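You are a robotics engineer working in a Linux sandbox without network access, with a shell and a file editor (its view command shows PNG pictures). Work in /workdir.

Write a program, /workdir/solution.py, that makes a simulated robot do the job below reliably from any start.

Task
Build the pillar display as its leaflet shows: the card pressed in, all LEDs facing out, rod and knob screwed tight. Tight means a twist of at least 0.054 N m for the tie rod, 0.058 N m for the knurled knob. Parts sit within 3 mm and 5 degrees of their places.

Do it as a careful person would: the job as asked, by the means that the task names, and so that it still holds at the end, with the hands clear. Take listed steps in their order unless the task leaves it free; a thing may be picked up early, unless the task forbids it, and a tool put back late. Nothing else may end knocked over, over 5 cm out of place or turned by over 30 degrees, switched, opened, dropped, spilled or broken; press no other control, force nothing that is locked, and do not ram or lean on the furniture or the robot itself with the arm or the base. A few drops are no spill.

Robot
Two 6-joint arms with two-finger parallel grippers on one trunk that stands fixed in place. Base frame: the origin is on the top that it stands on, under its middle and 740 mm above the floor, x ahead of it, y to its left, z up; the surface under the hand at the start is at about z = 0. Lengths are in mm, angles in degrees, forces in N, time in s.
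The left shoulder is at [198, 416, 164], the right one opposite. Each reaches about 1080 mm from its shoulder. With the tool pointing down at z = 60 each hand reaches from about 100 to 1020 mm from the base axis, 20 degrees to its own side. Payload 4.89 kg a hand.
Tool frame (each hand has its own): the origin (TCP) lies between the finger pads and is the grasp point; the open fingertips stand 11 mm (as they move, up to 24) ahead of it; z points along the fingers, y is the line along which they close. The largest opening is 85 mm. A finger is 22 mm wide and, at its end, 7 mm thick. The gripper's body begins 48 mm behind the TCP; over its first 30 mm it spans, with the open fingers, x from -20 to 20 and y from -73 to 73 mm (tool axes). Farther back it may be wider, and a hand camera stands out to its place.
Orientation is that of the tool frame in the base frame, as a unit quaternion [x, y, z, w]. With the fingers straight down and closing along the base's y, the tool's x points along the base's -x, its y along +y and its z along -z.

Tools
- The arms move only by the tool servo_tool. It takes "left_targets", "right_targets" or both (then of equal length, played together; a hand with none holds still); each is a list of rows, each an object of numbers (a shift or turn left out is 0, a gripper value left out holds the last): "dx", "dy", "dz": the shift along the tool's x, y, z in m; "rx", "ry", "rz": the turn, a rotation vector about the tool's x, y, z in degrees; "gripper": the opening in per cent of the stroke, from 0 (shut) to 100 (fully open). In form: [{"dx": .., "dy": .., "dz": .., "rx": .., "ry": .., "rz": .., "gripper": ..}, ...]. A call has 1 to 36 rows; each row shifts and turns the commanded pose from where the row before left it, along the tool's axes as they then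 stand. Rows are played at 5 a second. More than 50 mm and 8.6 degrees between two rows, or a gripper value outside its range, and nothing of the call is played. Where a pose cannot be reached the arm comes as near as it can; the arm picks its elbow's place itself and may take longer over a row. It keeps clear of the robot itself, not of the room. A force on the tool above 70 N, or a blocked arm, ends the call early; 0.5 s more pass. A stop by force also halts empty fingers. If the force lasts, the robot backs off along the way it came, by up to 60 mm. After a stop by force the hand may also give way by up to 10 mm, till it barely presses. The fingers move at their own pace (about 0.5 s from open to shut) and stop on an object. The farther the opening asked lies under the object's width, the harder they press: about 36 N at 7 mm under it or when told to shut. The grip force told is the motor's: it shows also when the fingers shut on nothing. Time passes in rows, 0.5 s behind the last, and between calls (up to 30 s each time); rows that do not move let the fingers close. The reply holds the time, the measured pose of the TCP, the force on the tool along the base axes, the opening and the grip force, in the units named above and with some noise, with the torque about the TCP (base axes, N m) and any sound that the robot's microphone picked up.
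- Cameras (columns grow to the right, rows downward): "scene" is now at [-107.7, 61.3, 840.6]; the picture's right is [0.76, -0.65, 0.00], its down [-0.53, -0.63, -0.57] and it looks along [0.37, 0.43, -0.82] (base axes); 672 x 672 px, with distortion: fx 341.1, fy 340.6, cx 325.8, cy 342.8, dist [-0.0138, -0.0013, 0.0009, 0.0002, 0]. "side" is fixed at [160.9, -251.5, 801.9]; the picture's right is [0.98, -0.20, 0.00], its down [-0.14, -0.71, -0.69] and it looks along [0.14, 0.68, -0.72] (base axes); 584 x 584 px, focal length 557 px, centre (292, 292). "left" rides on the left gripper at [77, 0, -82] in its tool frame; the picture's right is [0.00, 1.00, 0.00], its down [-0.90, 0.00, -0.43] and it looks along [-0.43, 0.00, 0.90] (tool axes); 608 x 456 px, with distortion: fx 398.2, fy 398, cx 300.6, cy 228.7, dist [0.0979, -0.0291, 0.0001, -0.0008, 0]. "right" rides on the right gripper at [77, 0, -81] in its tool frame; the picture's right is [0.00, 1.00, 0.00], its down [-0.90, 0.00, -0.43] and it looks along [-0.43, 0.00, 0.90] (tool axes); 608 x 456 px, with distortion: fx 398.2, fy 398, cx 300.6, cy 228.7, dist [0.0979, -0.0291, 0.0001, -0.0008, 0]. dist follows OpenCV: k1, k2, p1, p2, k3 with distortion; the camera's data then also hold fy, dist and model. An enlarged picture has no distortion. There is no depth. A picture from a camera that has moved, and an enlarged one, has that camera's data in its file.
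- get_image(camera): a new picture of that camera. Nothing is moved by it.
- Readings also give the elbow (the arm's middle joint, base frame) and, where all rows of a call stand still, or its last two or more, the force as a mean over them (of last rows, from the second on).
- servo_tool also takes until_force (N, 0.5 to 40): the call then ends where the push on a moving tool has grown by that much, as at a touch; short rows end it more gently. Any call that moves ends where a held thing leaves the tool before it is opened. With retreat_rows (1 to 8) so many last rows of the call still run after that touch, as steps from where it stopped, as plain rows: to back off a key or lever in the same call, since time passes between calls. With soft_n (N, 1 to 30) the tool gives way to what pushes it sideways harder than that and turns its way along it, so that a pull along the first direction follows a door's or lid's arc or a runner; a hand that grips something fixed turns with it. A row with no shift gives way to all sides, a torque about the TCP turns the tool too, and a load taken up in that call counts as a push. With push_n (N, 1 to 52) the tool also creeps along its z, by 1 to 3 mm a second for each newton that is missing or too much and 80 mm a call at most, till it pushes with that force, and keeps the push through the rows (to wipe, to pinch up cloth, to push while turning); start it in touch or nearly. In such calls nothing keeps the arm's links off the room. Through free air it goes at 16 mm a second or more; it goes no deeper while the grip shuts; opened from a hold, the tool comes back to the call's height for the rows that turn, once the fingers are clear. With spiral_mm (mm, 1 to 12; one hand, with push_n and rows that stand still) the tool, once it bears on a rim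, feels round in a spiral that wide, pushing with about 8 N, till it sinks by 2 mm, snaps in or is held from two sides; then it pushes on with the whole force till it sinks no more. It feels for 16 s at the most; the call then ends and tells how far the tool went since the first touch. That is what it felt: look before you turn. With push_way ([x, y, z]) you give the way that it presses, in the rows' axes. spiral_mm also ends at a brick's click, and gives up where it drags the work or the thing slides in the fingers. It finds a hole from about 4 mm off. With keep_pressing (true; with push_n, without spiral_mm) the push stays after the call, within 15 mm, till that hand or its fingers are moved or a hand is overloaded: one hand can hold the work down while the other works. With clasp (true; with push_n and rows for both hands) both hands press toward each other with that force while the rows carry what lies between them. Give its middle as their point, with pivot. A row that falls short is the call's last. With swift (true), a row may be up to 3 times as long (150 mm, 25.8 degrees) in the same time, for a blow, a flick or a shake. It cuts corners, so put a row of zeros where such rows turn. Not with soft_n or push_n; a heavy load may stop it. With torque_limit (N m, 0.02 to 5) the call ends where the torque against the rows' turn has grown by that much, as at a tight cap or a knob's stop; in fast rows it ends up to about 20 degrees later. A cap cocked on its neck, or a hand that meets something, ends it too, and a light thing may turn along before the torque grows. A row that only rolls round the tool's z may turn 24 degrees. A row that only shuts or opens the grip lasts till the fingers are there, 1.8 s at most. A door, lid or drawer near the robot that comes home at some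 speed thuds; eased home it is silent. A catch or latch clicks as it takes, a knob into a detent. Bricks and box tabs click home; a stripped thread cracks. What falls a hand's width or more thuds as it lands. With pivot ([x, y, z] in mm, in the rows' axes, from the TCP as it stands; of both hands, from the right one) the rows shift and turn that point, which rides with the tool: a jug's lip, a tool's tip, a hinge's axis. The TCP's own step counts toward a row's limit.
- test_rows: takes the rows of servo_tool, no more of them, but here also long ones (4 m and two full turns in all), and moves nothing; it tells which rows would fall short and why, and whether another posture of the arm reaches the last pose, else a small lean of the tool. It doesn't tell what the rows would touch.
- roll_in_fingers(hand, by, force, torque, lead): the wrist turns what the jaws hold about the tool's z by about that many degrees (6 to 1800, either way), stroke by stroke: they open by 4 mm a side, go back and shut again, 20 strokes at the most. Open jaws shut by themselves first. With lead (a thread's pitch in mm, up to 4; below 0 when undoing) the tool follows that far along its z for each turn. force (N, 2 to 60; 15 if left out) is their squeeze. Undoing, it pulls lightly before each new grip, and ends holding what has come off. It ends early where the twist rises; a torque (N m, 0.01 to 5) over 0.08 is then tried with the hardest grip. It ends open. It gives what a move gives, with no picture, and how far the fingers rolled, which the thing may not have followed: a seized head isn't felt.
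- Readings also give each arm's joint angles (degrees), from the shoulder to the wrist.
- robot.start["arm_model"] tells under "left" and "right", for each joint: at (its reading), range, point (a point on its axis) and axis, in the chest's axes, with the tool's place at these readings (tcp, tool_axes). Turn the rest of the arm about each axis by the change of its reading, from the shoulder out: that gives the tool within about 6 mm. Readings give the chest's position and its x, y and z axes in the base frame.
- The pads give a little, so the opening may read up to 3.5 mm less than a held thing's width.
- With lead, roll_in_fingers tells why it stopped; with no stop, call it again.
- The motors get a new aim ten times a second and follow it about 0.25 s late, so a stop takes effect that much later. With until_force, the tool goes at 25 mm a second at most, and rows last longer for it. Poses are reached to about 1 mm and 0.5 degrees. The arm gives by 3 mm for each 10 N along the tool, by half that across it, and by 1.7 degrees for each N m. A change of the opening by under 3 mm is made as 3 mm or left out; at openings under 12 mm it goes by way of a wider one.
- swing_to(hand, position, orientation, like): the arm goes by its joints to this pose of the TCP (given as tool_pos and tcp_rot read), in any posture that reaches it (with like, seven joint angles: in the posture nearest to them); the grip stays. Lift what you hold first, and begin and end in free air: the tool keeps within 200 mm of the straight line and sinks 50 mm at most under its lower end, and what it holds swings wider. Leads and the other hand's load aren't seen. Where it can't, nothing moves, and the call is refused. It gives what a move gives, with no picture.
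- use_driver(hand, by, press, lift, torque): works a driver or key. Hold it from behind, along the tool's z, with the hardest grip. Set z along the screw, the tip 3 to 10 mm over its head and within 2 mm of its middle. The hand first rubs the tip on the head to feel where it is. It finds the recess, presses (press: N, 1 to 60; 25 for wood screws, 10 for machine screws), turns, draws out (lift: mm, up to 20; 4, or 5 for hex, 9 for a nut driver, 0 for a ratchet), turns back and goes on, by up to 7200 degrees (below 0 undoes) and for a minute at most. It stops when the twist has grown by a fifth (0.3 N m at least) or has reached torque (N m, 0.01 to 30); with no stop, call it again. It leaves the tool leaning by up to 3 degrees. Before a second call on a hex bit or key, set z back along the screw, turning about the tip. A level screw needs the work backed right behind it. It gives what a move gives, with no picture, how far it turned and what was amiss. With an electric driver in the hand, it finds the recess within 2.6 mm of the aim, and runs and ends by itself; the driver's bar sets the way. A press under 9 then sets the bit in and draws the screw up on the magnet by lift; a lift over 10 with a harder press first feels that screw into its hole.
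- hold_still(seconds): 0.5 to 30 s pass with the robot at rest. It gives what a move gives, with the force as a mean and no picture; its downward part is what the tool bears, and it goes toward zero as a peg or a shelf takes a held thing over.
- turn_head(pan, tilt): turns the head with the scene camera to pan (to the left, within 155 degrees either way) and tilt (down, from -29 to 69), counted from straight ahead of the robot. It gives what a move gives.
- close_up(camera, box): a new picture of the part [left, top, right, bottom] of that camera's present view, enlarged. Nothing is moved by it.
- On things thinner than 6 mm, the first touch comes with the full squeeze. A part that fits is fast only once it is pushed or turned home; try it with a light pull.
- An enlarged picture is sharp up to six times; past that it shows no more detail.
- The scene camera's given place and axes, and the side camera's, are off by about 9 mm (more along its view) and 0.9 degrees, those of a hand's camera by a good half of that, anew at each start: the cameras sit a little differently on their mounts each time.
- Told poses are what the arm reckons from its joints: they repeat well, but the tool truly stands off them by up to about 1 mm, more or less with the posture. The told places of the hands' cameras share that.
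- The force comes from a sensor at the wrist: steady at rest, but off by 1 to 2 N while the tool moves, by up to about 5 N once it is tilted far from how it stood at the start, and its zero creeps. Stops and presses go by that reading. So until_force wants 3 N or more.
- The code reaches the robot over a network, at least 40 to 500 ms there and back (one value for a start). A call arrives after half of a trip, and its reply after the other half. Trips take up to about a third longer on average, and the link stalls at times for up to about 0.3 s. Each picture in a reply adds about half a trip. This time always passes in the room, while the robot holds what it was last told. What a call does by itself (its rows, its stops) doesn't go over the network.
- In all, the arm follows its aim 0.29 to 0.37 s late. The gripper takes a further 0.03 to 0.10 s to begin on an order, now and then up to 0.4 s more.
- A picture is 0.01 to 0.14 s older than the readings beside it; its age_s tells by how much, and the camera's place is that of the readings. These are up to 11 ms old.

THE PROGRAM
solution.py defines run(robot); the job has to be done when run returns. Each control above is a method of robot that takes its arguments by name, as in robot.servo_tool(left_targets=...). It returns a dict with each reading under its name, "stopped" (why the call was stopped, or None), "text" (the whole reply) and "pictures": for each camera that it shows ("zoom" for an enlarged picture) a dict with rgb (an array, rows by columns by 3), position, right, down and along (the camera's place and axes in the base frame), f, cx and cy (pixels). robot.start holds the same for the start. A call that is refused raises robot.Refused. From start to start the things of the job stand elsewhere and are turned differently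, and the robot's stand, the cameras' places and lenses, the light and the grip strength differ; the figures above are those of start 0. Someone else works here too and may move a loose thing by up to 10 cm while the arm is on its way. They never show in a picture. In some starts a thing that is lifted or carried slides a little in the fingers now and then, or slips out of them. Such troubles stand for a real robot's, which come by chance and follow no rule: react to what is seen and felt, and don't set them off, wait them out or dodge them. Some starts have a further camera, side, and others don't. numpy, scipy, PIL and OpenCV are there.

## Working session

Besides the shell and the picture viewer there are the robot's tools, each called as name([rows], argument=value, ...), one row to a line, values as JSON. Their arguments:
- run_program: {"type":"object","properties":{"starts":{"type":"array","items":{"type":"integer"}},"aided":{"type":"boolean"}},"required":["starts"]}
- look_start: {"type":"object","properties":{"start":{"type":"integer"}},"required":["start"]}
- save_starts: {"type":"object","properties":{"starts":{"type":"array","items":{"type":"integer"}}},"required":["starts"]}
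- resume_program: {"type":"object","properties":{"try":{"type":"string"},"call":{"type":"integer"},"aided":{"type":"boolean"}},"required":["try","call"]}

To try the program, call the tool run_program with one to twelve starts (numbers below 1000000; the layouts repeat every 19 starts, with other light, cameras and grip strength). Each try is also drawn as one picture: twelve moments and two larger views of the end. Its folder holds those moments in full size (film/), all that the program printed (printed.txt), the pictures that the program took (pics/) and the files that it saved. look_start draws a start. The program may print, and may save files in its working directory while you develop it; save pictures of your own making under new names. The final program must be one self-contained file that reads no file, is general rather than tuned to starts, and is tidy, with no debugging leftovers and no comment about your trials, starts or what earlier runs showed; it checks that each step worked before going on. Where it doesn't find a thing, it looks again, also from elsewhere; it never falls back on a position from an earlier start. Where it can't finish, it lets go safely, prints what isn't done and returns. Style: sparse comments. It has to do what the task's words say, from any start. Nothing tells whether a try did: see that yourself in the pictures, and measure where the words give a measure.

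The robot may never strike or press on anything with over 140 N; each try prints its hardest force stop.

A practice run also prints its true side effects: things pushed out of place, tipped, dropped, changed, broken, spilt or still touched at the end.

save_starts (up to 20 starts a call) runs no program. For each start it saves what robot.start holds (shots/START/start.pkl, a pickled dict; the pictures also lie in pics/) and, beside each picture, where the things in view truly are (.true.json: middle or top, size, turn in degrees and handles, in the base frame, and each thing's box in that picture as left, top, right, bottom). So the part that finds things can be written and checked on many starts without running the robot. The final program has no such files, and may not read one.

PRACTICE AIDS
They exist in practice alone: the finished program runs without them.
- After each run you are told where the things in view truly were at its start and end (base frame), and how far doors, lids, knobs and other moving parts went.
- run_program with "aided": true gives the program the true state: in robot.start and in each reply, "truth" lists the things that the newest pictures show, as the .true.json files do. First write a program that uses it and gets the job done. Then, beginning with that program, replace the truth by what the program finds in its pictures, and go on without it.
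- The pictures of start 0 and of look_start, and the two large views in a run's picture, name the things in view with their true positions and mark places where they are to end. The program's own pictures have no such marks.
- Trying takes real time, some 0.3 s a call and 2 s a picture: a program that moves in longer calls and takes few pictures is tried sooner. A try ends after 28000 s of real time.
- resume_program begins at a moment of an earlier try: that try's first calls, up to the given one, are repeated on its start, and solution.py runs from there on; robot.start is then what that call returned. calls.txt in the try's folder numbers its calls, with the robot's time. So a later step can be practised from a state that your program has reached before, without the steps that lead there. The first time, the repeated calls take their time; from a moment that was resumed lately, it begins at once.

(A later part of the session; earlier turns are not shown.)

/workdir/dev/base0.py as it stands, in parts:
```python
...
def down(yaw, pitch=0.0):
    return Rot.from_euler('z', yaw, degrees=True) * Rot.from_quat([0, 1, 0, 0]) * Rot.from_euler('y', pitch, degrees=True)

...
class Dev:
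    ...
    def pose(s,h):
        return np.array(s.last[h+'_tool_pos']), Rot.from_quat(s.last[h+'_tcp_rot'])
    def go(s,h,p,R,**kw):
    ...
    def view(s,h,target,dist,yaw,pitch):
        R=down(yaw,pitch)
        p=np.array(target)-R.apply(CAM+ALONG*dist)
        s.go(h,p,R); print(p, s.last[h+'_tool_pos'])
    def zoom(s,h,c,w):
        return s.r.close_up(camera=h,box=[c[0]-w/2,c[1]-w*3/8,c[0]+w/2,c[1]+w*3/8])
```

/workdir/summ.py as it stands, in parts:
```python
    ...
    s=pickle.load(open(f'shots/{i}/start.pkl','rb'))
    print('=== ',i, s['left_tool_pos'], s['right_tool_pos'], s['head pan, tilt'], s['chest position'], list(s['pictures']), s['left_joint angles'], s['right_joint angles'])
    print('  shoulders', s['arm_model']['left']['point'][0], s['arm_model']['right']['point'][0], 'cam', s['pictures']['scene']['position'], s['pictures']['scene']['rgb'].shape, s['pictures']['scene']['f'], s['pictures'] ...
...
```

run_program(starts=[4])

```text
start 4: the program ran to its end; ended at 13 s after 16 calls; force stops 0; side effects: none; picture: runs/003_start4/film.png
truly, at the start (base frame, mm): pillar base middle [349.0, 54.0, 21.0], turned -154.0 degrees; corner post middle [224.0, 328.0, 75.0], turned -91.0 degrees; corner post middle [223.0, 273.0, 75.0], turned -91.0 degrees; corner post middle [288.0, 327.0, 75.0], turned -91.0 degrees; corner post middle [287.0, 272.0, 75.0], turned -91.0 degrees; narrow led module middle [237.0, -103.0, 64.0], turned -92.0 degrees; narrow led module middle [291.0, -105.0, 64.0], turned -92.0 degrees; narrow led module middle [345.0, -107.0, 64.0], turned -92.0 degrees; narrow led module middle [399.0, -108.0, 64.0], turned -92.0 degrees; pillar cap middle [135.0, -257.0, 13.0], turned 144.0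 degrees; player card middle [286.0, 217.0, 34.0], turned -91.0 degrees; tie rod middle [219.0, 220.0, 83.0], turned -91.0 degrees; knurled knob middle [178.0, -4.0, 9.0], turned -139.0 degrees; pillar leaflet middle [570.0, 154.0, 133.0], turned -88.0 degrees; module holder middle [318.0, -106.0, 14.0], turned -92.0 degrees; post holder middle [255.0, 273.0, 14.0], turned -91.0 degrees
truly, at the end (base frame, mm): pillar base middle [349.0, 54.0, 21.0], turned -154.0 degrees; corner post middle [224.0, 328.0, 75.0], turned -91.0 degrees; corner post middle [223.0, 273.0, 75.0], turned -91.0 degrees; corner post middle [288.0, 327.0, 75.0], turned -91.0 degrees; corner post middle [287.0, 272.0, 75.0], turned -91.0 degrees; narrow led module middle [237.0, -103.0, 64.0], turned -92.0 degrees; narrow led module middle [291.0, -105.0, 64.0], turned -92.0 degrees; narrow led module middle [345.0, -107.0, 64.0], turned -92.0 degrees; narrow led module middle [399.0, -108.0, 64.0], turned -92.0 degrees; pillar cap middle [135.0, -257.0, 13.0], turned 144.0 degrees; player card middle [286.0, 217.0, 34.0], turned -91.0 degrees; tie rod middle [219.0, 220.0, 83.0], turned -91.0 degrees; knurled knob middle [178.0, -4.0, 9.0], turned -139.0 degrees; post holder middle [255.0, 273.0, 14.0], turned -91.0 degrees; pillar leaflet middle [570.0, 154.0, 133.0], turned -88.0 degrees; module holder middle [318.0, -106.0, 14.0], turned -92.0 degrees
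[383.40830685  54.         264.88956575] [383.1, 54.0, 264.8]
[289.3891114  273.         272.88493725] [289.6, 273.4, 272.7]
STOP stopped in row 6 (left hand): the arm was blocked (forearm on something outside); the commanded pose is now the measured one
[120.14101815 273.         260.76710186] [121.7, 273.3, 260.6]
```

```bash
cd /workdir; cat > dev/mont.py <<'E'
import sys
from PIL import Image, ImageDraw
import os
def mont(files,out,cols=2,scale=1.0,rot=False,label=True):
    ims=[Image.open(f).convert('RGB') if isinstance(f,str) else f for f in files]
    if rot: ims=[i.rotate(180) for i in ims]
    w=int(max(i.width for i in ims)*scale);h=int(max(i.height for i in ims)*scale)
    W=Image.new('RGB',(w*cols,h*((len(ims)+cols-1)//cols)))
    for j,im in enumerate(ims):
        im=im.resize((int(im.width*scale),int(im.height*scale)),Image.LANCZOS)
        if label and isinstance(files[j],str): ImageDraw.Draw(im).text((3,3),os.path.basename(files[j]),fill=(255,255,0))
        W.paste(im,((j%cols)*w,(j//cols)*h))
    W.save(out)
if __name__=='__main__':
    a=sys.argv[1:]
    mont(a[4:],a[0],int(a[1]),float(a[2]),a[3]=='r')
E
ls runs/003_start4/pics/*.png; P=runs/003_start4/pics; python3 dev/mont.py /tmp/a.png 2 1 r $P/003_zoom.png $P/004_zoom.png $P/005_zoom.png $P/006_zoom.png;  python3 dev/mont.py /tmp/b.png 2 1 r $P/009_zoom.png $P/010_zoom.png $P/013_zoom.png $P/016_zoom.png
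```

```text
runs/003_start4/pics/000_left.png
runs/003_start4/pics/000_right.png
runs/003_start4/pics/000_scene.png
runs/003_start4/pics/000_side.png
runs/003_start4/pics/002_left.png
runs/003_start4/pics/003_zoom.png
runs/003_start4/pics/004_zoom.png
runs/003_start4/pics/005_zoom.png
runs/003_start4/pics/006_zoom.png
runs/003_start4/pics/009_left.png
runs/003_start4/pics/010_zoom.png
runs/003_start4/pics/011_zoom.png
runs/003_start4/pics/013_left.png
runs/003_start4/pics/014_zoom.png
runs/003_start4/pics/017_left.png
runs/003_start4/pics/018_zoom.pngTraceback (most recent call last):
  File "/workdir/dev/mont.py", line 16, in <module>
    mont(a[4:],a[0],int(a[1]),float(a[2]),a[3]=='r')
    ~~~~^^^^^^^^^^^^^^^^^^^^^^^^^^^^^^^^^^^^^^^^^^^^
  File "/workdir/dev/mont.py", line 5, in mont
    ims=[Image.open(f).convert('RGB') if isinstance(f,str) else f for f in files]
         ~~~~~~~~~~^^^
    fp = builtins.open(filename, "rb")
FileNotFoundError: [Errno 2] No such file or directory: 'runs/003_start4/pics/009_zoom.png'
```

View /tmp/a.png

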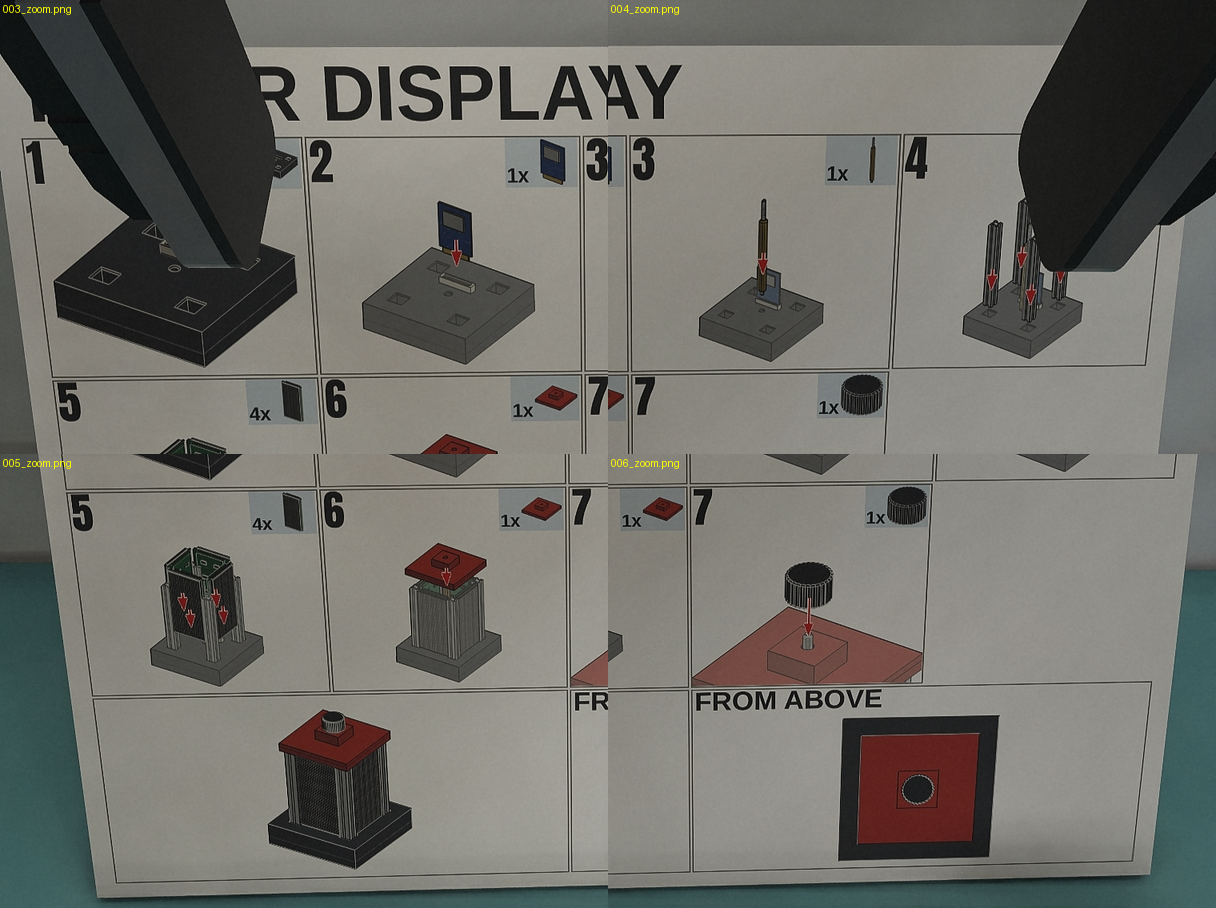

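View /tmp/b.png

```text
The path /tmp/b.png does not exist. Please provide a valid path.
```

View /workdir/runs/003_start4/film.png

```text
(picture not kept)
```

```bash
cd /workdir; P=runs/003_start4/pics; python3 dev/mont.py /tmp/b.png 2 1 r $P/010_zoom.png $P/011_zoom.png $P/014_zoom.png $P/018_zoom.png; cat runs/003_start4/calls.txt | tail -12
```

```text
5 2.9 s close_up
6 3.2 s close_up
7 5.5 s servo_tool
8 5.7 s get_image
9 6.0 s close_up
10 6.4 s close_up
11 8.6 s servo_tool
12 8.8 s get_image
13 9.1 s close_up
14 11.8 s servo_tool
15 12.0 s get_image
16 12.4 s close_up
```

View /tmp/b.png

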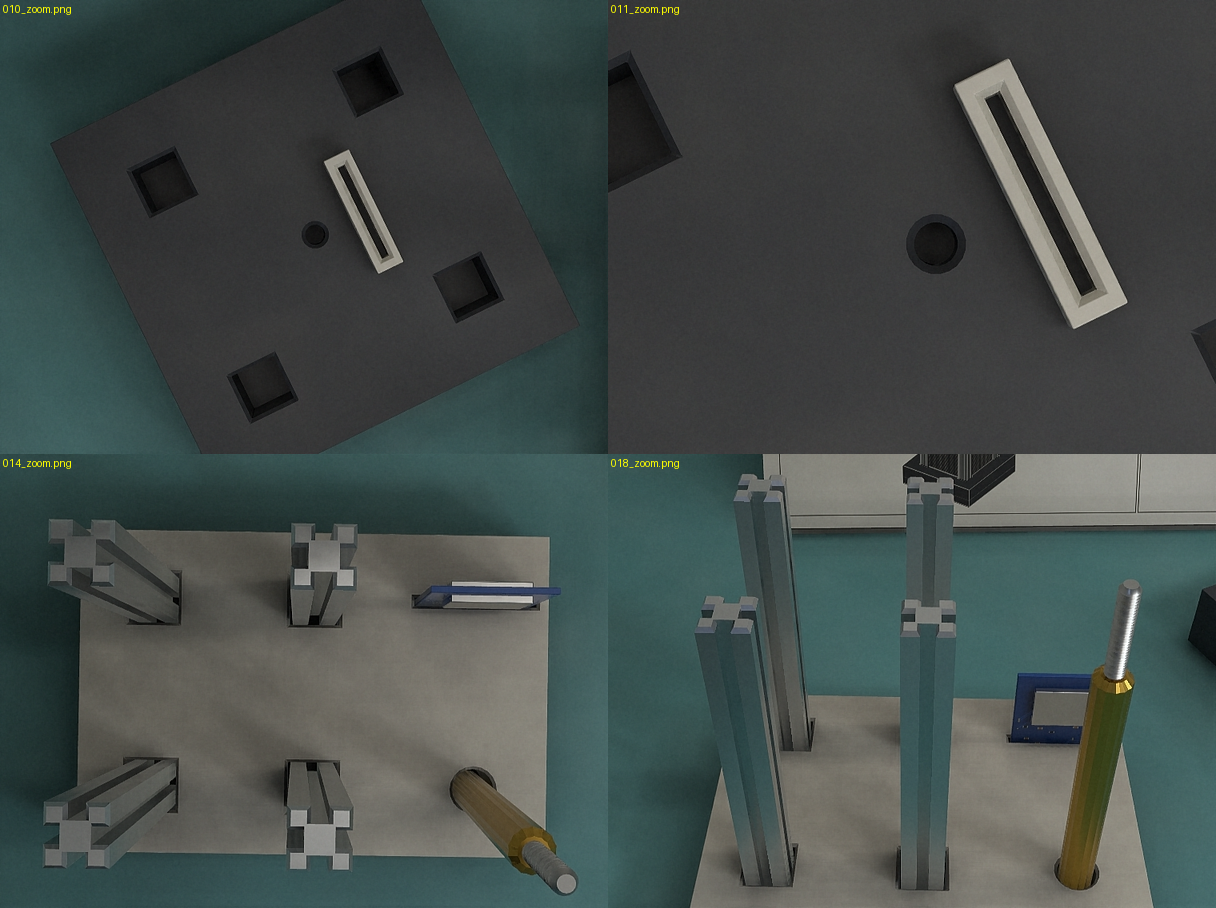

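```bash
cd /workdir; cat dev/base0.py > solution.py; cat >> solution.py <<'E'
def run(robot):
    d=Dev(robot)
    d.go('right',[450,-400,340],down(0,0))
    d.view('left',[318,-106,124],230,0,25.5)
    robot.get_image(camera='left'); d.zoom('left',(300,228),440); d.zoom('left',(300,270),150)
    d.view('left',[237,-103,80],270,0,-15)
    robot.get_image(camera='left'); d.zoom('left',(300,228),260)
    d.view('left',[318,-106,80],300,-90,-15)
    robot.get_image(camera='left'); d.zoom('left',(300,228),330)
    d.view('left',[178,-4,10],330,-90,10)
    robot.get_image(camera='left'); d.zoom('left',(300,228),100)
    d.view('left',[135,-257,10],330,-90,10)
    robot.get_image(camera='left'); d.zoom('left',(300,228),240)
    d.go('left',[380,100,340],down(0,0))
    d.view('left',[286,217,45],330,150,0)
    robot.get_image(camera='left'); d.zoom('left',(300,228),130)
    d.go('left',[380,300,340],down(0,0))
    for p in ([231,393,115],[269,458,60],[97,219,20]):
        p0,R0=d.pose('left')
        v=R0.inv().apply(np.array(p)-p0)/1000
        r=robot.test_rows(left_targets=[dict(dx=v[0],dy=v[1]),dict(dz=v[2])]); print(r)
E
```

```text
(no output)
```

run_program(starts=[4])

```text
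start 4: the program ran to its end; ended at 32 s after 25 calls; force stops 0; side effects: none; picture: runs/004_start4/film.png
truly, at the start (base frame, mm): pillar base middle [349.0, 54.0, 21.0], turned -154.0 degrees; corner post middle [224.0, 328.0, 75.0], turned -91.0 degrees; corner post middle [223.0, 273.0, 75.0], turned -91.0 degrees; corner post middle [288.0, 327.0, 75.0], turned -91.0 degrees; corner post middle [287.0, 272.0, 75.0], turned -91.0 degrees; narrow led module middle [237.0, -103.0, 64.0], turned -92.0 degrees; narrow led module middle [291.0, -105.0, 64.0], turned -92.0 degrees; narrow led module middle [345.0, -107.0, 64.0], turned -92.0 degrees; narrow led module middle [399.0, -108.0, 64.0], turned -92.0 degrees; pillar cap middle [135.0, -257.0, 13.0], turned 144.0 degrees; player card middle [286.0, 217.0, 34.0], turned -91.0 degrees; tie rod middle [219.0, 220.0, 83.0], turned -91.0 degrees; knurled knob middle [178.0, -4.0, 9.0], turned -139.0 degrees; pillar leaflet middle [570.0, 154.0, 133.0], turned -88.0 degrees; module holder middle [318.0, -106.0, 14.0], turned -92.0 degrees; post holder middle [255.0, 273.0, 14.0], turned -91.0 degrees
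truly, at the end (base frame, mm): pillar base middle [349.0, 54.0, 21.0], turned -154.0 degrees; corner post middle [224.0, 328.0, 75.0], turned -91.0 degrees; corner post middle [223.0, 273.0, 75.0], turned -91.0 degrees; corner post middle [288.0, 327.0, 75.0], turned -91.0 degrees; corner post middle [287.0, 272.0, 75.0], turned -91.0 degrees; narrow led module middle [237.0, -103.0, 64.0], turned -92.0 degrees; narrow led module middle [291.0, -105.0, 64.0], turned -92.0 degrees; narrow led module middle [345.0, -107.0, 64.0], turned -92.0 degrees; narrow led module middle [399.0, -108.0, 64.0], turned -92.0 degrees; pillar cap middle [135.0, -257.0, 13.0], turned 144.0 degrees; player card middle [286.0, 217.0, 34.0], turned -91.0 degrees; tie rod middle [219.0, 220.0, 83.0], turned -91.0 degrees; knurled knob middle [178.0, -4.0, 9.0], turned -139.0 degrees; carrying handle middle [421.0, -470.0, 26.0], turned -90.0 degrees; side lock middle [359.0, -438.0, 16.0], turned -90.0 degrees; lock holder middle [385.0, -470.0, 7.0], turned -90.0 degrees
[ 352.34432203 -106.          246.87413741] [352.0, -105.0, 246.8]
[ 157.3527905  -103.          226.17663329] [157.9, -102.5, 226.2]
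[318.          -6.88093941 249.00479824] [318.1, -7.5, 249.4]
[178.          22.40775328 233.9783933 ] [177.8, 21.8, 233.9]
[ 135.         -230.59224672  233.9783933 ] [142.5, -186.0, 232.5]
[342.20504871 184.55       260.99      ] [342.7, 184.1, 260.1]
{'stopped': None, 'text': "left hand would fall short: row 1, 2 (row 1: the arm would meet the robot's body; short by 4.0 mm and 0.0 degrees; no clear posture reaches the last pose from here; it does with the tool turned by [0.0, 15.0, 0.0] degrees about the base axes)", 'left hand would fall short': "row 1, 2 (row 1: the arm would meet the robot's body; short by 4.0 mm and 0.0 degrees; no clear posture reaches the last pose from here; it does with the tool turned by [0.0, 15.0, 0.0] degrees about the base axes)", 'pictures': {}}
{'stopped': None, 'text': "left hand would fall short: row 2 (row 2: the arm would meet the robot's body; short by 6.0 mm and 0.0 degrees; no clear posture reaches the last pose from here; it does with the tool turned by [-15.0, 0.0, 0.0] degrees about the base axes)", 'left hand would fall short': "row 2 (row 2: the arm would meet the robot's body; short by 6.0 mm and 0.0 degrees; no clear posture reaches the last pose from here; it does with the tool turned by [-15.0, 0.0, 0.0] degrees about the base axes)", 'pictures': {}}
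{'stopped': None, 'text': "left hand would fall short: row 2 (row 2: the arm would meet the robot's body; short by 49.0 mm and 0.0 degrees; another posture of the arm reaches the last pose)", 'left hand would fall short': "row 2 (row 2: the arm would meet the robot's body; short by 49.0 mm and 0.0 degrees; another posture of the arm reaches the last pose)", 'pictures': {}}
```

```bash
cd /workdir; P=runs/004_start4/pics; python3 dev/mont.py /tmp/b.png 3 1 r $(ls $P/*zoom.png); ls $P/*zoom.png
```

```text
runs/004_start4/pics/004_zoom.png
runs/004_start4/pics/006_zoom.png
runs/004_start4/pics/009_zoom.png
runs/004_start4/pics/013_zoom.png
runs/004_start4/pics/016_zoom.png
runs/004_start4/pics/020_zoom.png
runs/004_start4/pics/025_zoom.png
```

View /tmp/b.png

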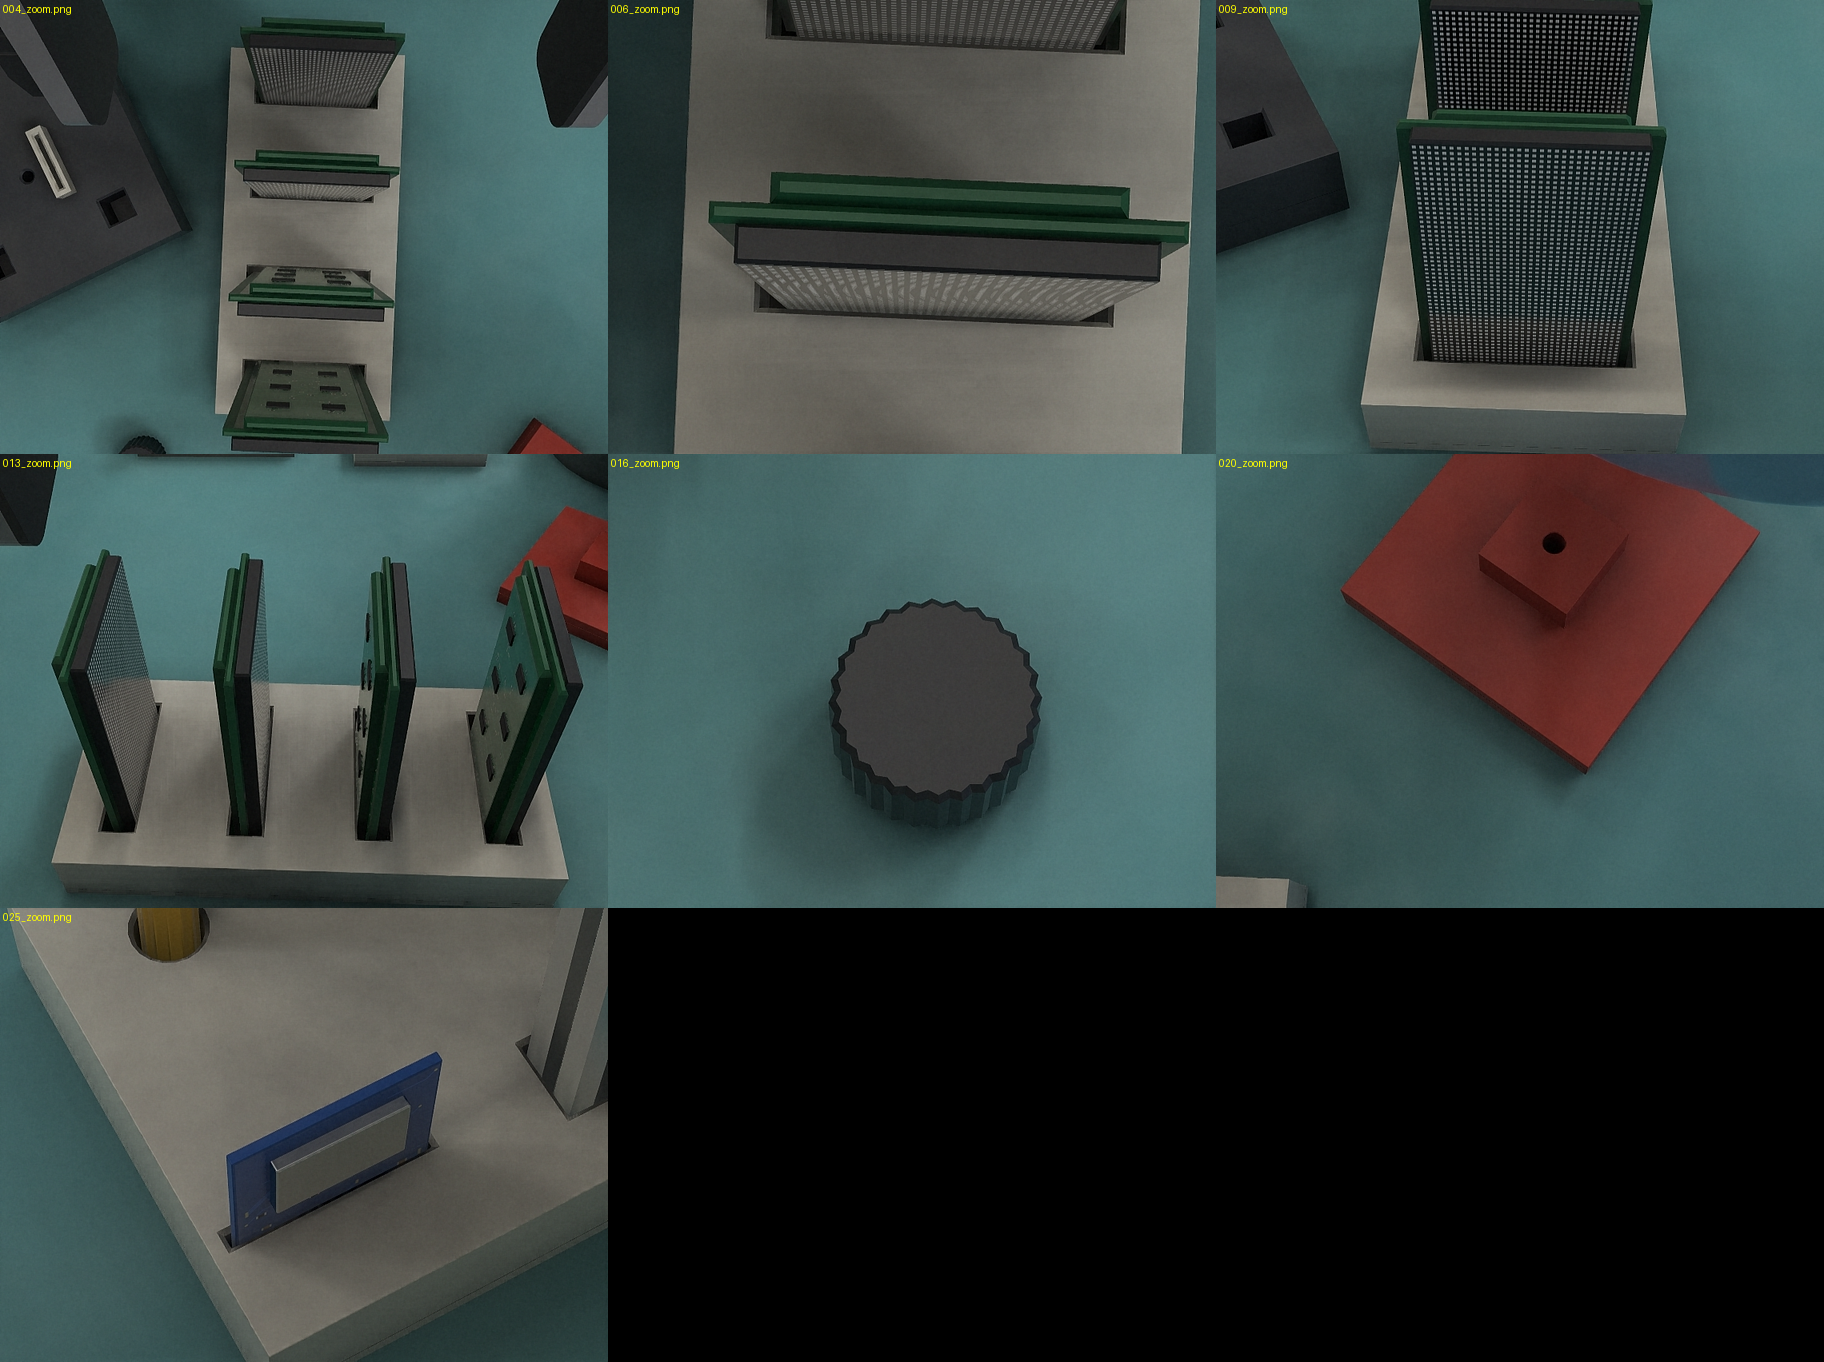

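```bash
cd /workdir; cat dev/base0.py > solution.py; cat >> solution.py <<'E'
import re, json
def run(robot):
    d=Dev(robot)
    shots=[]
    def snap(h,name,c=(304,228),w=608):
        d.last=robot.hold_still(seconds=0.5)
        r=d.zoom(h,c,w); shots.append((name,h,r['pictures']['zoom'],{k:v for k,v in d.last.items() if k.startswith(h)}))
    d.go('right',[450,-450,340],down(0,0))
    for yaw in (-150,-90,-30,30,90):
        R=down(yaw)
        for z in (250,170):
            p=np.array([349,54,z])+R.apply([-77+ (z-30+82)*0.36,0,0])
            d.go('left',p,R)
            snap('left',f'base{yaw}_{z}',(304,190),290 if z>200 else 400)
    d.go('left',[349,54,260],down(0))
    snap('left','fingers85')
    for g in (50,30,15,0):
        d.last=robot.servo_tool(left_targets=[dict(gripper=g),{},{}]); snap('left',f'fingers{g}',(304,330),330)
    d.last=robot.servo_tool(left_targets=[dict(gripper=100),{},{}])
    pickle.dump(shots,open('shots.pkl','wb'))
    res=[]
    d.go('left',[410,420-134,300],down(0))
    p0,R0=d.pose('left')
    for z in (10,60,110,160,210,260,330):
        for yaw in (-170,-135,-90,-45,0,45,90,135,170):
            R=down(yaw)
            v=R0.inv().apply(np.array([410,286,z])-p0)/1000
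            w=R.inv().apply([-345,0,0])/1000
            r=robot.test_rows(left_targets=[dict(dx=v[0],dy=v[1],dz=v[2],rz=-yaw),dict(dx=w[0],dy=w[1],dz=w[2])])
            m=re.search(r'row (\d): (.*?); short by ([\d.]+) mm and ([\d.]+)',r['text'])
            res.append((z,yaw,m.groups() if m else r['text']))
    pickle.dump(res,open('res.pkl','wb'))
    # gripper seen from the other hand
    d.go('left',[380,60,300],down(0))
    d.last=robot.servo_tool(left_targets=[dict(gripper=15),{},{}])
    R=Rot.from_euler('z',90,degrees=True)*down(0,-55)
    d.go('right',[380,-200,360],R)
    shots=[]
    for yaw in (0,90):
        d.go('left',[380,60,300],down(yaw))
        snap('right',f'grip{yaw}'); shots[-1]+=(dict(d.last),)
    pickle.dump(shots,open('shots2.pkl','wb'))
E
```

```text
(no output)
```

run_program(starts=[4])

```text
start 4: the program ran to its end; ended at 91 s after 120 calls; force stops 0; side effects: none; picture: runs/005_start4/film.png
truly, at the start (base frame, mm): pillar base middle [349.0, 54.0, 21.0], turned -154.0 degrees; corner post middle [224.0, 328.0, 75.0], turned -91.0 degrees; corner post middle [223.0, 273.0, 75.0], turned -91.0 degrees; corner post middle [288.0, 327.0, 75.0], turned -91.0 degrees; corner post middle [287.0, 272.0, 75.0], turned -91.0 degrees; narrow led module middle [237.0, -103.0, 64.0], turned -92.0 degrees; narrow led module middle [291.0, -105.0, 64.0], turned -92.0 degrees; narrow led module middle [345.0, -107.0, 64.0], turned -92.0 degrees; narrow led module middle [399.0, -108.0, 64.0], turned -92.0 degrees; pillar cap middle [135.0, -257.0, 13.0], turned 144.0 degrees; player card middle [286.0, 217.0, 34.0], turned -91.0 degrees; tie rod middle [219.0, 220.0, 83.0], turned -91.0 degrees; knurled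 knob middle [178.0, -4.0, 9.0], turned -139.0 degrees; pillar leaflet middle [570.0, 154.0, 133.0], turned -88.0 degrees; module holder middle [318.0, -106.0, 14.0], turned -92.0 degrees; post holder middle [255.0, 273.0, 14.0], turned -91.0 degrees
truly, at the end (base frame, mm): pillar base middle [349.0, 54.0, 21.0], turned -154.0 degrees; corner post middle [224.0, 328.0, 75.0], turned -91.0 degrees; corner post middle [223.0, 273.0, 75.0], turned -91.0 degrees; corner post middle [288.0, 327.0, 75.0], turned -91.0 degrees; corner post middle [287.0, 272.0, 75.0], turned -91.0 degrees; narrow led module middle [237.0, -103.0, 64.0], turned -92.0 degrees; narrow led module middle [291.0, -105.0, 64.0], turned -92.0 degrees; narrow led module middle [345.0, -107.0, 64.0], turned -92.0 degrees; narrow led module middle [399.0, -108.0, 64.0], turned -92.0 degrees; pillar cap middle [135.0, -257.0, 13.0], turned 144.0 degrees; player card middle [286.0, 217.0, 34.0], turned -91.0 degrees; tie rod middle [219.0, 220.0, 83.0], turned -91.0 degrees; knurled knob middle [178.0, -4.0, 9.0], turned -139.0 degrees; pillar leaflet middle [570.0, 154.0, 133.0], turned -88.0 degrees; module holder middle [318.0, -106.0, 14.0], turned -92.0 degrees; post holder middle [255.0, 273.0, 14.0], turned -91.0 degrees
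```

```bash
cd /workdir; R=runs/005_start4; ls $R; python3 -c "
import pickle,numpy as np
from PIL import Image
import sys; sys.path.insert(0,'dev')
from mont import mont
res=pickle.load(open('$R/res.pkl','rb'))
import itertools
print('radial limit (along the arm plane), yaws -170..170')
for z,g in itertools.groupby(res,key=lambda r:r[0]):
    print(z,[ (round(5+float(r[2][2])),r[2][0]) if isinstance(r[2],tuple) else r[2][:20] for r in g])
print(set(r[2][1] for r in res if isinstance(r[2],tuple)))
s=pickle.load(open('$R/shots.pkl','rb')); s2=pickle.load(open('$R/shots2.pkl','rb'))
mont([Image.fromarray(x[2]['rgb']) for x in s2]+[Image.fromarray(x[2]['rgb']) for x in s if x[0] in('fingers15','base-30_170')],'/tmp/a.png',2,1,True)
print([(x[0],x[3]['left_gripper_width']) for x in s])
"
```

```text
calls.txt
film
film.png
pics
printed.txt
res.pkl
shots.pkl
shots2.pkl
solution.py
radial limit (along the arm plane), yaws -170..170
10 [(225, '2'), (225, '2'), (225, '2'), (225, '2'), (225, '2'), (225, '2'), (225, '2'), (225, '2'), (225, '2')]
60 [(171, '2'), (171, '2'), (171, '2'), (171, '2'), (187, '2'), (171, '2'), (171, '2'), (171, '2'), (171, '2')]
110 [(139, '2'), (137, '2'), (165, '2'), (142, '2'), (170, '2'), (139, '2'), (165, '2'), (142, '2'), (141, '2')]
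160 [(99, '2'), (128, '2'), (156, '2'), (133, '2'), (114, '2'), (128, '2'), (156, '2'), (133, '2'), (102, '2')]
210 [(87, '2'), (117, '2'), (133, '2'), (121, '2'), (82, '2'), (117, '2'), (133, '2'), (121, '2'), (90, '2')]
260 ['every row is in reac', 'every row is in reac', (53, '2'), (33, '2'), 'every row is in reac', 'every row is in reac', (53, '2'), (33, '2'), 'every row is in reac']
330 ['every row is in reac', 'every row is in reac', 'every row is in reac', 'every row is in reac', 'every row is in reac', 'every row is in reac', 'every row is in reac', 'every row is in reac', 'every row is in reac']
{"the arm would meet the robot's body"}
[('base-150_250', 85.2), ('base-150_170', 85.2), ('base-90_250', 85.2), ('base-90_170', 85.2), ('base-30_250', 85.2), ('base-30_170', 85.2), ('base30_250', 85.2), ('base30_170', 85.2), ('base90_250', 85.2), ('base90_170', 85.2), ('fingers85', 85.2), ('fingers50', 42.4), ('fingers30', 25.6), ('fingers15', 12.3), ('fingers0', 0.0)]
```

View /tmp/a.png

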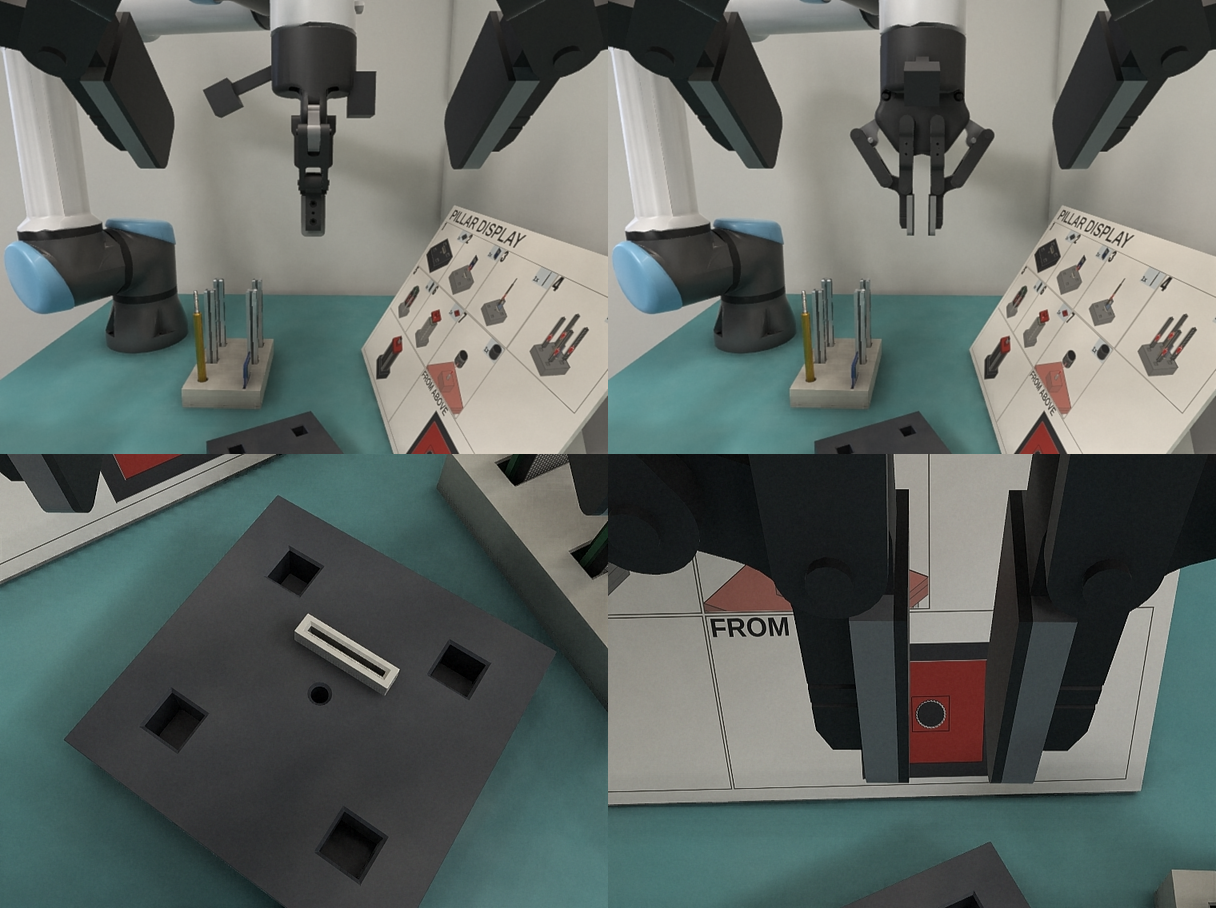

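```bash
cd /workdir; cat > dev/meas.py <<'E'
"""offline measuring helpers"""
import numpy as np, cv2, pickle, json
from scipy.spatial.transform import Rotation as Rot
from scipy.optimize import least_squares
from PIL import Image
def load(png):
    p=json.load(open(png[:-4]+'.json')); p['rgb']=np.array(Image.open(png).convert('RGB')); return p
def cam(p,he):
    R=np.array([p['right'],p['down'],p['along']],float).T
    R=Rot.from_matrix(R).as_matrix()
    return R@Rot.from_rotvec(np.radians(he[3:6])).as_matrix(), np.array(p['position'])+R@he[:3]
def proj(p,he,X):
    R,t=cam(p,he); c=(X-t)@R
    return c[...,:2]/c[...,2:]*p['f']+[p['cx'],p['cy']]
def back(p,he,uv,z):
    R,t=cam(p,he); uv=np.atleast_2d(uv).astype(float)
    d=np.c_[(uv-[p['cx'],p['cy']])/p['f'],np.ones(len(uv))]@R.T
    return t+d*((z-t[2])/d[:,2])[:,None]
def rect(x0,x1,y0,y1,z):
    c=np.array([[x0,y0,z],[x1,y0,z],[x1,y1,z],[x0,y1,z]],float)
    return [(c[i],c[(i+1)%4]) for i in range(4)]
def circ(r,z,n=16,x=0,y=0):
    a=np.arange(n+1)*2*np.pi/n; c=np.c_[x+r*np.cos(a),y+r*np.sin(a),z+0*a]
    return [(c[i],c[i+1]) for i in range(n)]
def place(E,x,y,yaw,z=0):
    return np.array(E)@Rot.from_euler('z',yaw,degrees=True).as_matrix().T+[x,y,z]
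def draw(p,he,E,s=2,col=(255,255,0),gain=1.5,img=None):
    im=cv2.resize(np.clip(p['rgb']*gain,0,255).astype(np.uint8),None,fx=s,fy=s,interpolation=cv2.INTER_CUBIC) if img is None else img
    for a,b in (proj(p,he,np.array(E))+0.5)*s-0.5:
        cv2.line(im,tuple((a*16).astype(int)),tuple((b*16).astype(int)),col,1,cv2.LINE_AA,4)
    return im
def samples(E,k):
    E=np.array(E); f=(np.arange(k)+0.5)/k*0.8+0.1
    P=E[:,None,0]+(E[:,None,1]-E[:,None,0])*f[None,:,None]
    T=np.repeat((E[:,1]-E[:,0])[:,None],k,1)
    return P.reshape(-1,3),T.reshape(-1,3)
def find(p,he,P,T,rng,thr=2.0,near=False):
    im=cv2.GaussianBlur(p['rgb'].astype(np.float32),(0,0),0.7)
    u=proj(p,he,P); t=proj(p,he,P+T*1e-3)-u; t/=np.linalg.norm(t,axis=1)[:,None]; n=np.c_[-t[:,1],t[:,0]]
    s=np.arange(-rng-1,rng+1.01,0.5); a=np.arange(-3,4)
    g=(u[:,None,None]+n[:,None,None]*s[None,:,None,None]+t[:,None,None]*a[None,None,:,None]).astype(np.float32)
    pr=cv2.remap(im,g[...,0].reshape(len(P),-1),g[...,1].reshape(len(P),-1),cv2.INTER_CUBIC).reshape(len(P),len(s),len(a),3).mean(2)
    G=np.linalg.norm(pr[:,2:]-pr[:,:-2],axis=2); s=s[1:-1]
    pk=(G[:,1:-1]>=G[:,:-2])&(G[:,1:-1]>G[:,2:])&(G[:,1:-1]>thr)
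    sc=np.where(pk,(1/(1+np.abs(s[1:-1])) if near else G[:,1:-1]),0); i=sc.argmax(1)+1; r=np.arange(len(P))
    ok=(sc.max(1)>0)&(u[:,0]>5)&(u[:,1]>5)&(u[:,0]<im.shape[1]-5)&(u[:,1]<im.shape[0]-5)
    d=s[i]+0.25*(G[r,i-1]-G[r,i+1])/(G[r,i-1]-2*G[r,i]+G[r,i+1]-1e-9)
    return u+n*d[:,None],n,ok
def fit(views,model,x0,sched,k=5,prior=None):
    """model(x,i)->(he,E)"""
    x=np.array(x0,float)
    for rng,near in sched:
        obs=[]
        for i,p in enumerate(views):
            he,E=model(x,i); obs.append(find(p,he,*samples(E,k),rng,near=near))
        def res(x):
            o=[]
            for i,(p,(q,n,ok)) in enumerate(zip(views,obs)):
                he,E=model(x,i); o.append(((proj(p,he,samples(E,k)[0])-q)*n).sum(1)[ok])
            if prior is not None: o.append(prior(x))
            return np.concatenate(o)
        r=least_squares(res,x,loss='cauchy',f_scale=max(0.3,rng/6)); x=r.x
    print('n',len(r.fun),'median |r|',np.median(np.abs(r.fun)))
    return x
E
cat > dev/m1.py <<'E'
import sys; sys.path.insert(0,'dev')
from meas import *
np.set_printoptions(precision=2,suppress=True,linewidth=150)
S=pickle.load(open('runs/005_start4/shots.pkl','rb')); V=[s[2] for s in S if s[0].startswith('base')]
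for s in S[:4]:
    p=s[2]; R=Rot.from_quat(s[3]['left_tcp_rot']); print(R.inv().apply(p['position']-np.array(s[3]['left_tool_pos'])), R.inv().apply(p['along']),p['f'],p['cx'],p['cy'])
def m(x,i): return x[:6],place(rect(-65,65,-65,65,30),*x[6:9])
x=fit(V,m,[0]*6+[349,54,-154],[(30,0),(12,0),(5,0),(2,0)],k=20); print(x)
he=x[:6]
p=V[0]
g=np.arange(-70,70,1/7); X,Y=np.meshgrid(g,-g)
outs=[]
for z in (30,42):
    P=place(np.c_[X.ravel(),Y.ravel(),z+0*X.ravel()],*x[6:9]); acc=0
    for p in V[1::2]:
        u=proj(p,he,P).astype(np.float32).reshape(*X.shape,2); acc=acc+cv2.remap(p['rgb'],u[...,0],u[...,1],cv2.INTER_CUBIC).astype(float)/5
    outs.append(np.clip(acc*(2.5 if z==30 else 1.2),0,255).astype(np.uint8))
o=outs[0]; o[330:480,300:680]=outs[1][330:480,300:680]; 
Image.fromarray(o).save('/tmp/a.png')
E
python3 dev/m1.py
```

```text
[ 76.73   0.71 -81.71] [-0.43 -0.    0.9 ] 839.0 296.7 307.0
[ 76.69   0.56 -81.68] [-0.43 -0.    0.9 ] 612.0 298.6 284.5
[ 76.16   0.29 -81.57] [-0.43 -0.    0.9 ] 839.0 296.7 307.0
[ 76.17   0.43 -81.82] [-0.43 -0.    0.9 ] 612.0 298.6 284.5
n 765 median |r| 0.3521866363841268
[   5.65    0.28   10.36   -0.46   -0.35    0.19  348.63   53.6  -154.32]
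```

View /tmp/a.png

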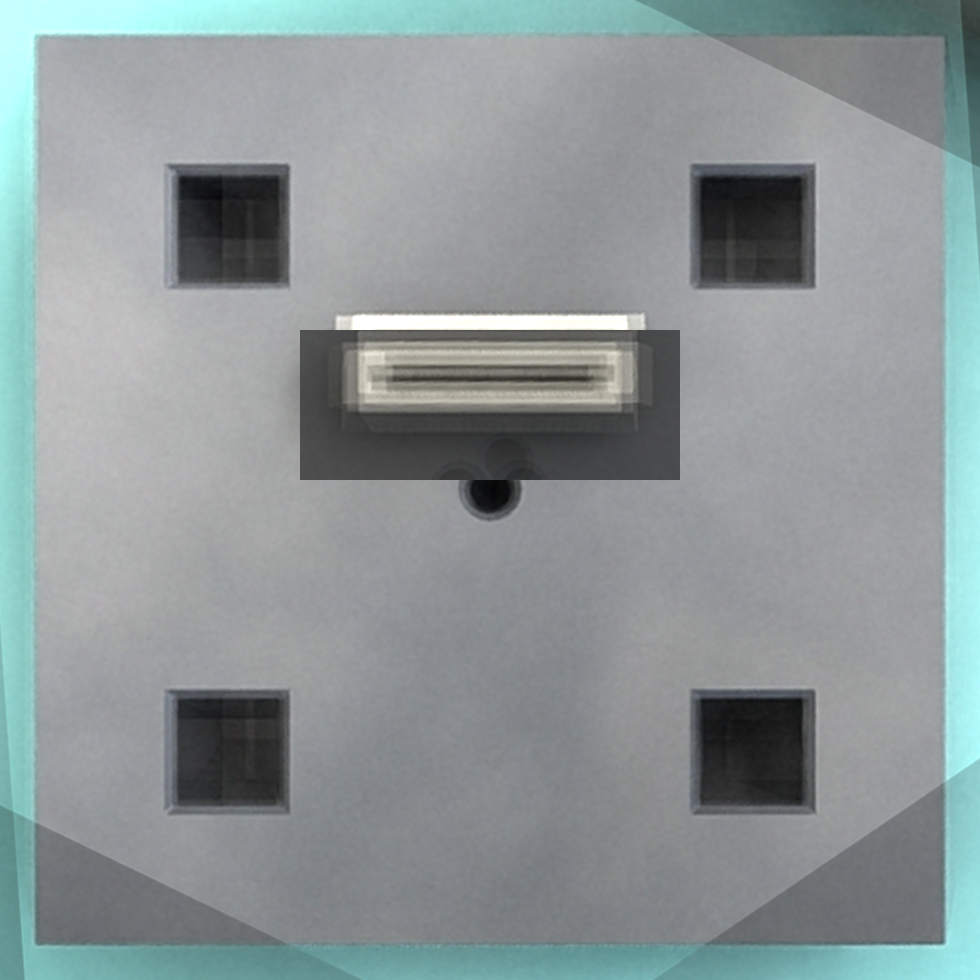

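```bash
cd /workdir; cat > dev/m2.py <<'E'
import sys; sys.path.insert(0,'dev')
from meas import *
np.set_printoptions(precision=2,suppress=True,linewidth=150)
S=pickle.load(open('runs/005_start4/shots.pkl','rb')); V=[s[2] for s in S if s[0].startswith('base')]
for s in S:
    p=s[2]; R=Rot.from_quat(s[3]['left_tcp_rot']); print(R.inv().apply(p['position']-np.array(s[3]['left_tool_pos'])), R.inv().apply(p['along'])*100)
def m0(x,i): return x[:6],place(rect(-65,65,-65,65,32),*x[6:9])
x=fit(V,m0,[0]*6+[349,54,-154],[(30,0),(12,0),(5,0),(2,0)],k=20); print(x)
def m(x,i):
    h,s,w,sl,y0,y1,r=x[9:16]
    E=rect(-65,65,-65,65,h)+rect(-sl,sl,y0,y1,42)+circ(r,h,8)[:0]
    for a in(-s,s):
        for b in(-s,s): E+=rect(a-w,a+w,b-w,b+w,h)
    dx=x[16+3*i:19+3*i]
    return x[:6],place(E,x[6]+dx[0],x[7]+dx[1],x[8]+dx[2])
x=fit(V,m,list(x)+[32,37.5,8.9,20.3,11.5,20.5,4.5]+[0]*30,[(3,1),(2,1),(2,1)],k=8,prior=lambda x:x[16:]*0.5); print(x[:16]); print(x[16:].reshape(-1,3).T)
he=x[:6]; np.save('dev/he4.npy',he)
g=np.arange(-28,28,1/16); X,Y=np.meshgrid(g,16-np.arange(-8,8,1/16))
outs=[]
for z,ox,oy,gain in ((42,0,0,1.2),(40.5,0,0,1.2),(x[9],20,21.5,2.5),(x[9]-1.2,20,21.5,2.5),(x[9],0,-16,2.5)):
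    acc=0
    for i,p in list(enumerate(V))[1::2]:
        dx=x[16+3*i:19+3*i]
        P=place(np.c_[X.ravel()+ox,Y.ravel()+oy,z+0*X.ravel()],*(x[6:9]+dx))
        u=proj(p,he,P).astype(np.float32).reshape(*X.shape,2); acc=acc+cv2.remap(p['rgb'],u[...,0],u[...,1],cv2.INTER_CUBIC).astype(float)/5
    outs.append(np.clip(acc*gain,0,255).astype(np.uint8))
Image.fromarray(np.vstack([outs[0],outs[2],outs[4]])).save('/tmp/a.png')
E
python3 dev/m2.py
```

```text
[ 76.73   0.71 -81.71] [-42.93  -0.17  90.32]
[ 76.69   0.56 -81.68] [-43.08  -0.16  90.24]
[ 76.16   0.29 -81.57] [-43.04  -0.18  90.27]
[ 76.17   0.43 -81.82] [-43.03  -0.16  90.27]
[ 76.15  -0.33 -81.83] [-42.96  -0.18  90.3 ]
[ 76.24  -0.53 -81.62] [-42.88  -0.08  90.35]
[ 77.28  -0.7  -81.9 ] [-43.02   0.15  90.27]
[ 77.17  -0.57 -81.84] [-43.01   0.05  90.28]
[ 77.4    0.09 -81.7 ] [-43.01  -0.03  90.28]
[ 77.73  -0.19 -81.88] [-43.22   0.15  90.18]
[ 76.6   -0.41 -81.9 ] [-43.04   0.01  90.27]
[ 76.5   -0.41 -81.9 ] [-43.03   0.01  90.27]
[ 76.5   -0.41 -82.  ] [-43.03   0.01  90.27]
[ 76.5   -0.41 -81.9 ] [-43.03   0.01  90.27]
[ 76.7   -0.71 -81.7 ] [-42.99   0.01  90.29]
n 765 median |r| 0.35004427358467505
[   5.64    1.12    8.55   -0.47   -0.35    0.2   348.63   53.6  -154.34]
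n 1907 median |r| 0.10153948632498486
[        6.06         0.31         8.04        -0.68        -0.42         0.08       348.71        53.56      -154.24        32.52        37.55
         8.93        20.31        11.35        20.75 -17743050.99]
[[-0.09  0.2  -0.29  0.28  0.23 -0.15  0.03 -0.25 -0.01  0.05]
 [ 0.19  0.1  -0.17  0.05 -0.24  0.08  0.08 -0.09  0.33 -0.36]
 [ 0.03  0.02  0.01  0.   -0.02  0.01 -0.01 -0.02 -0.01 -0.01]]
```

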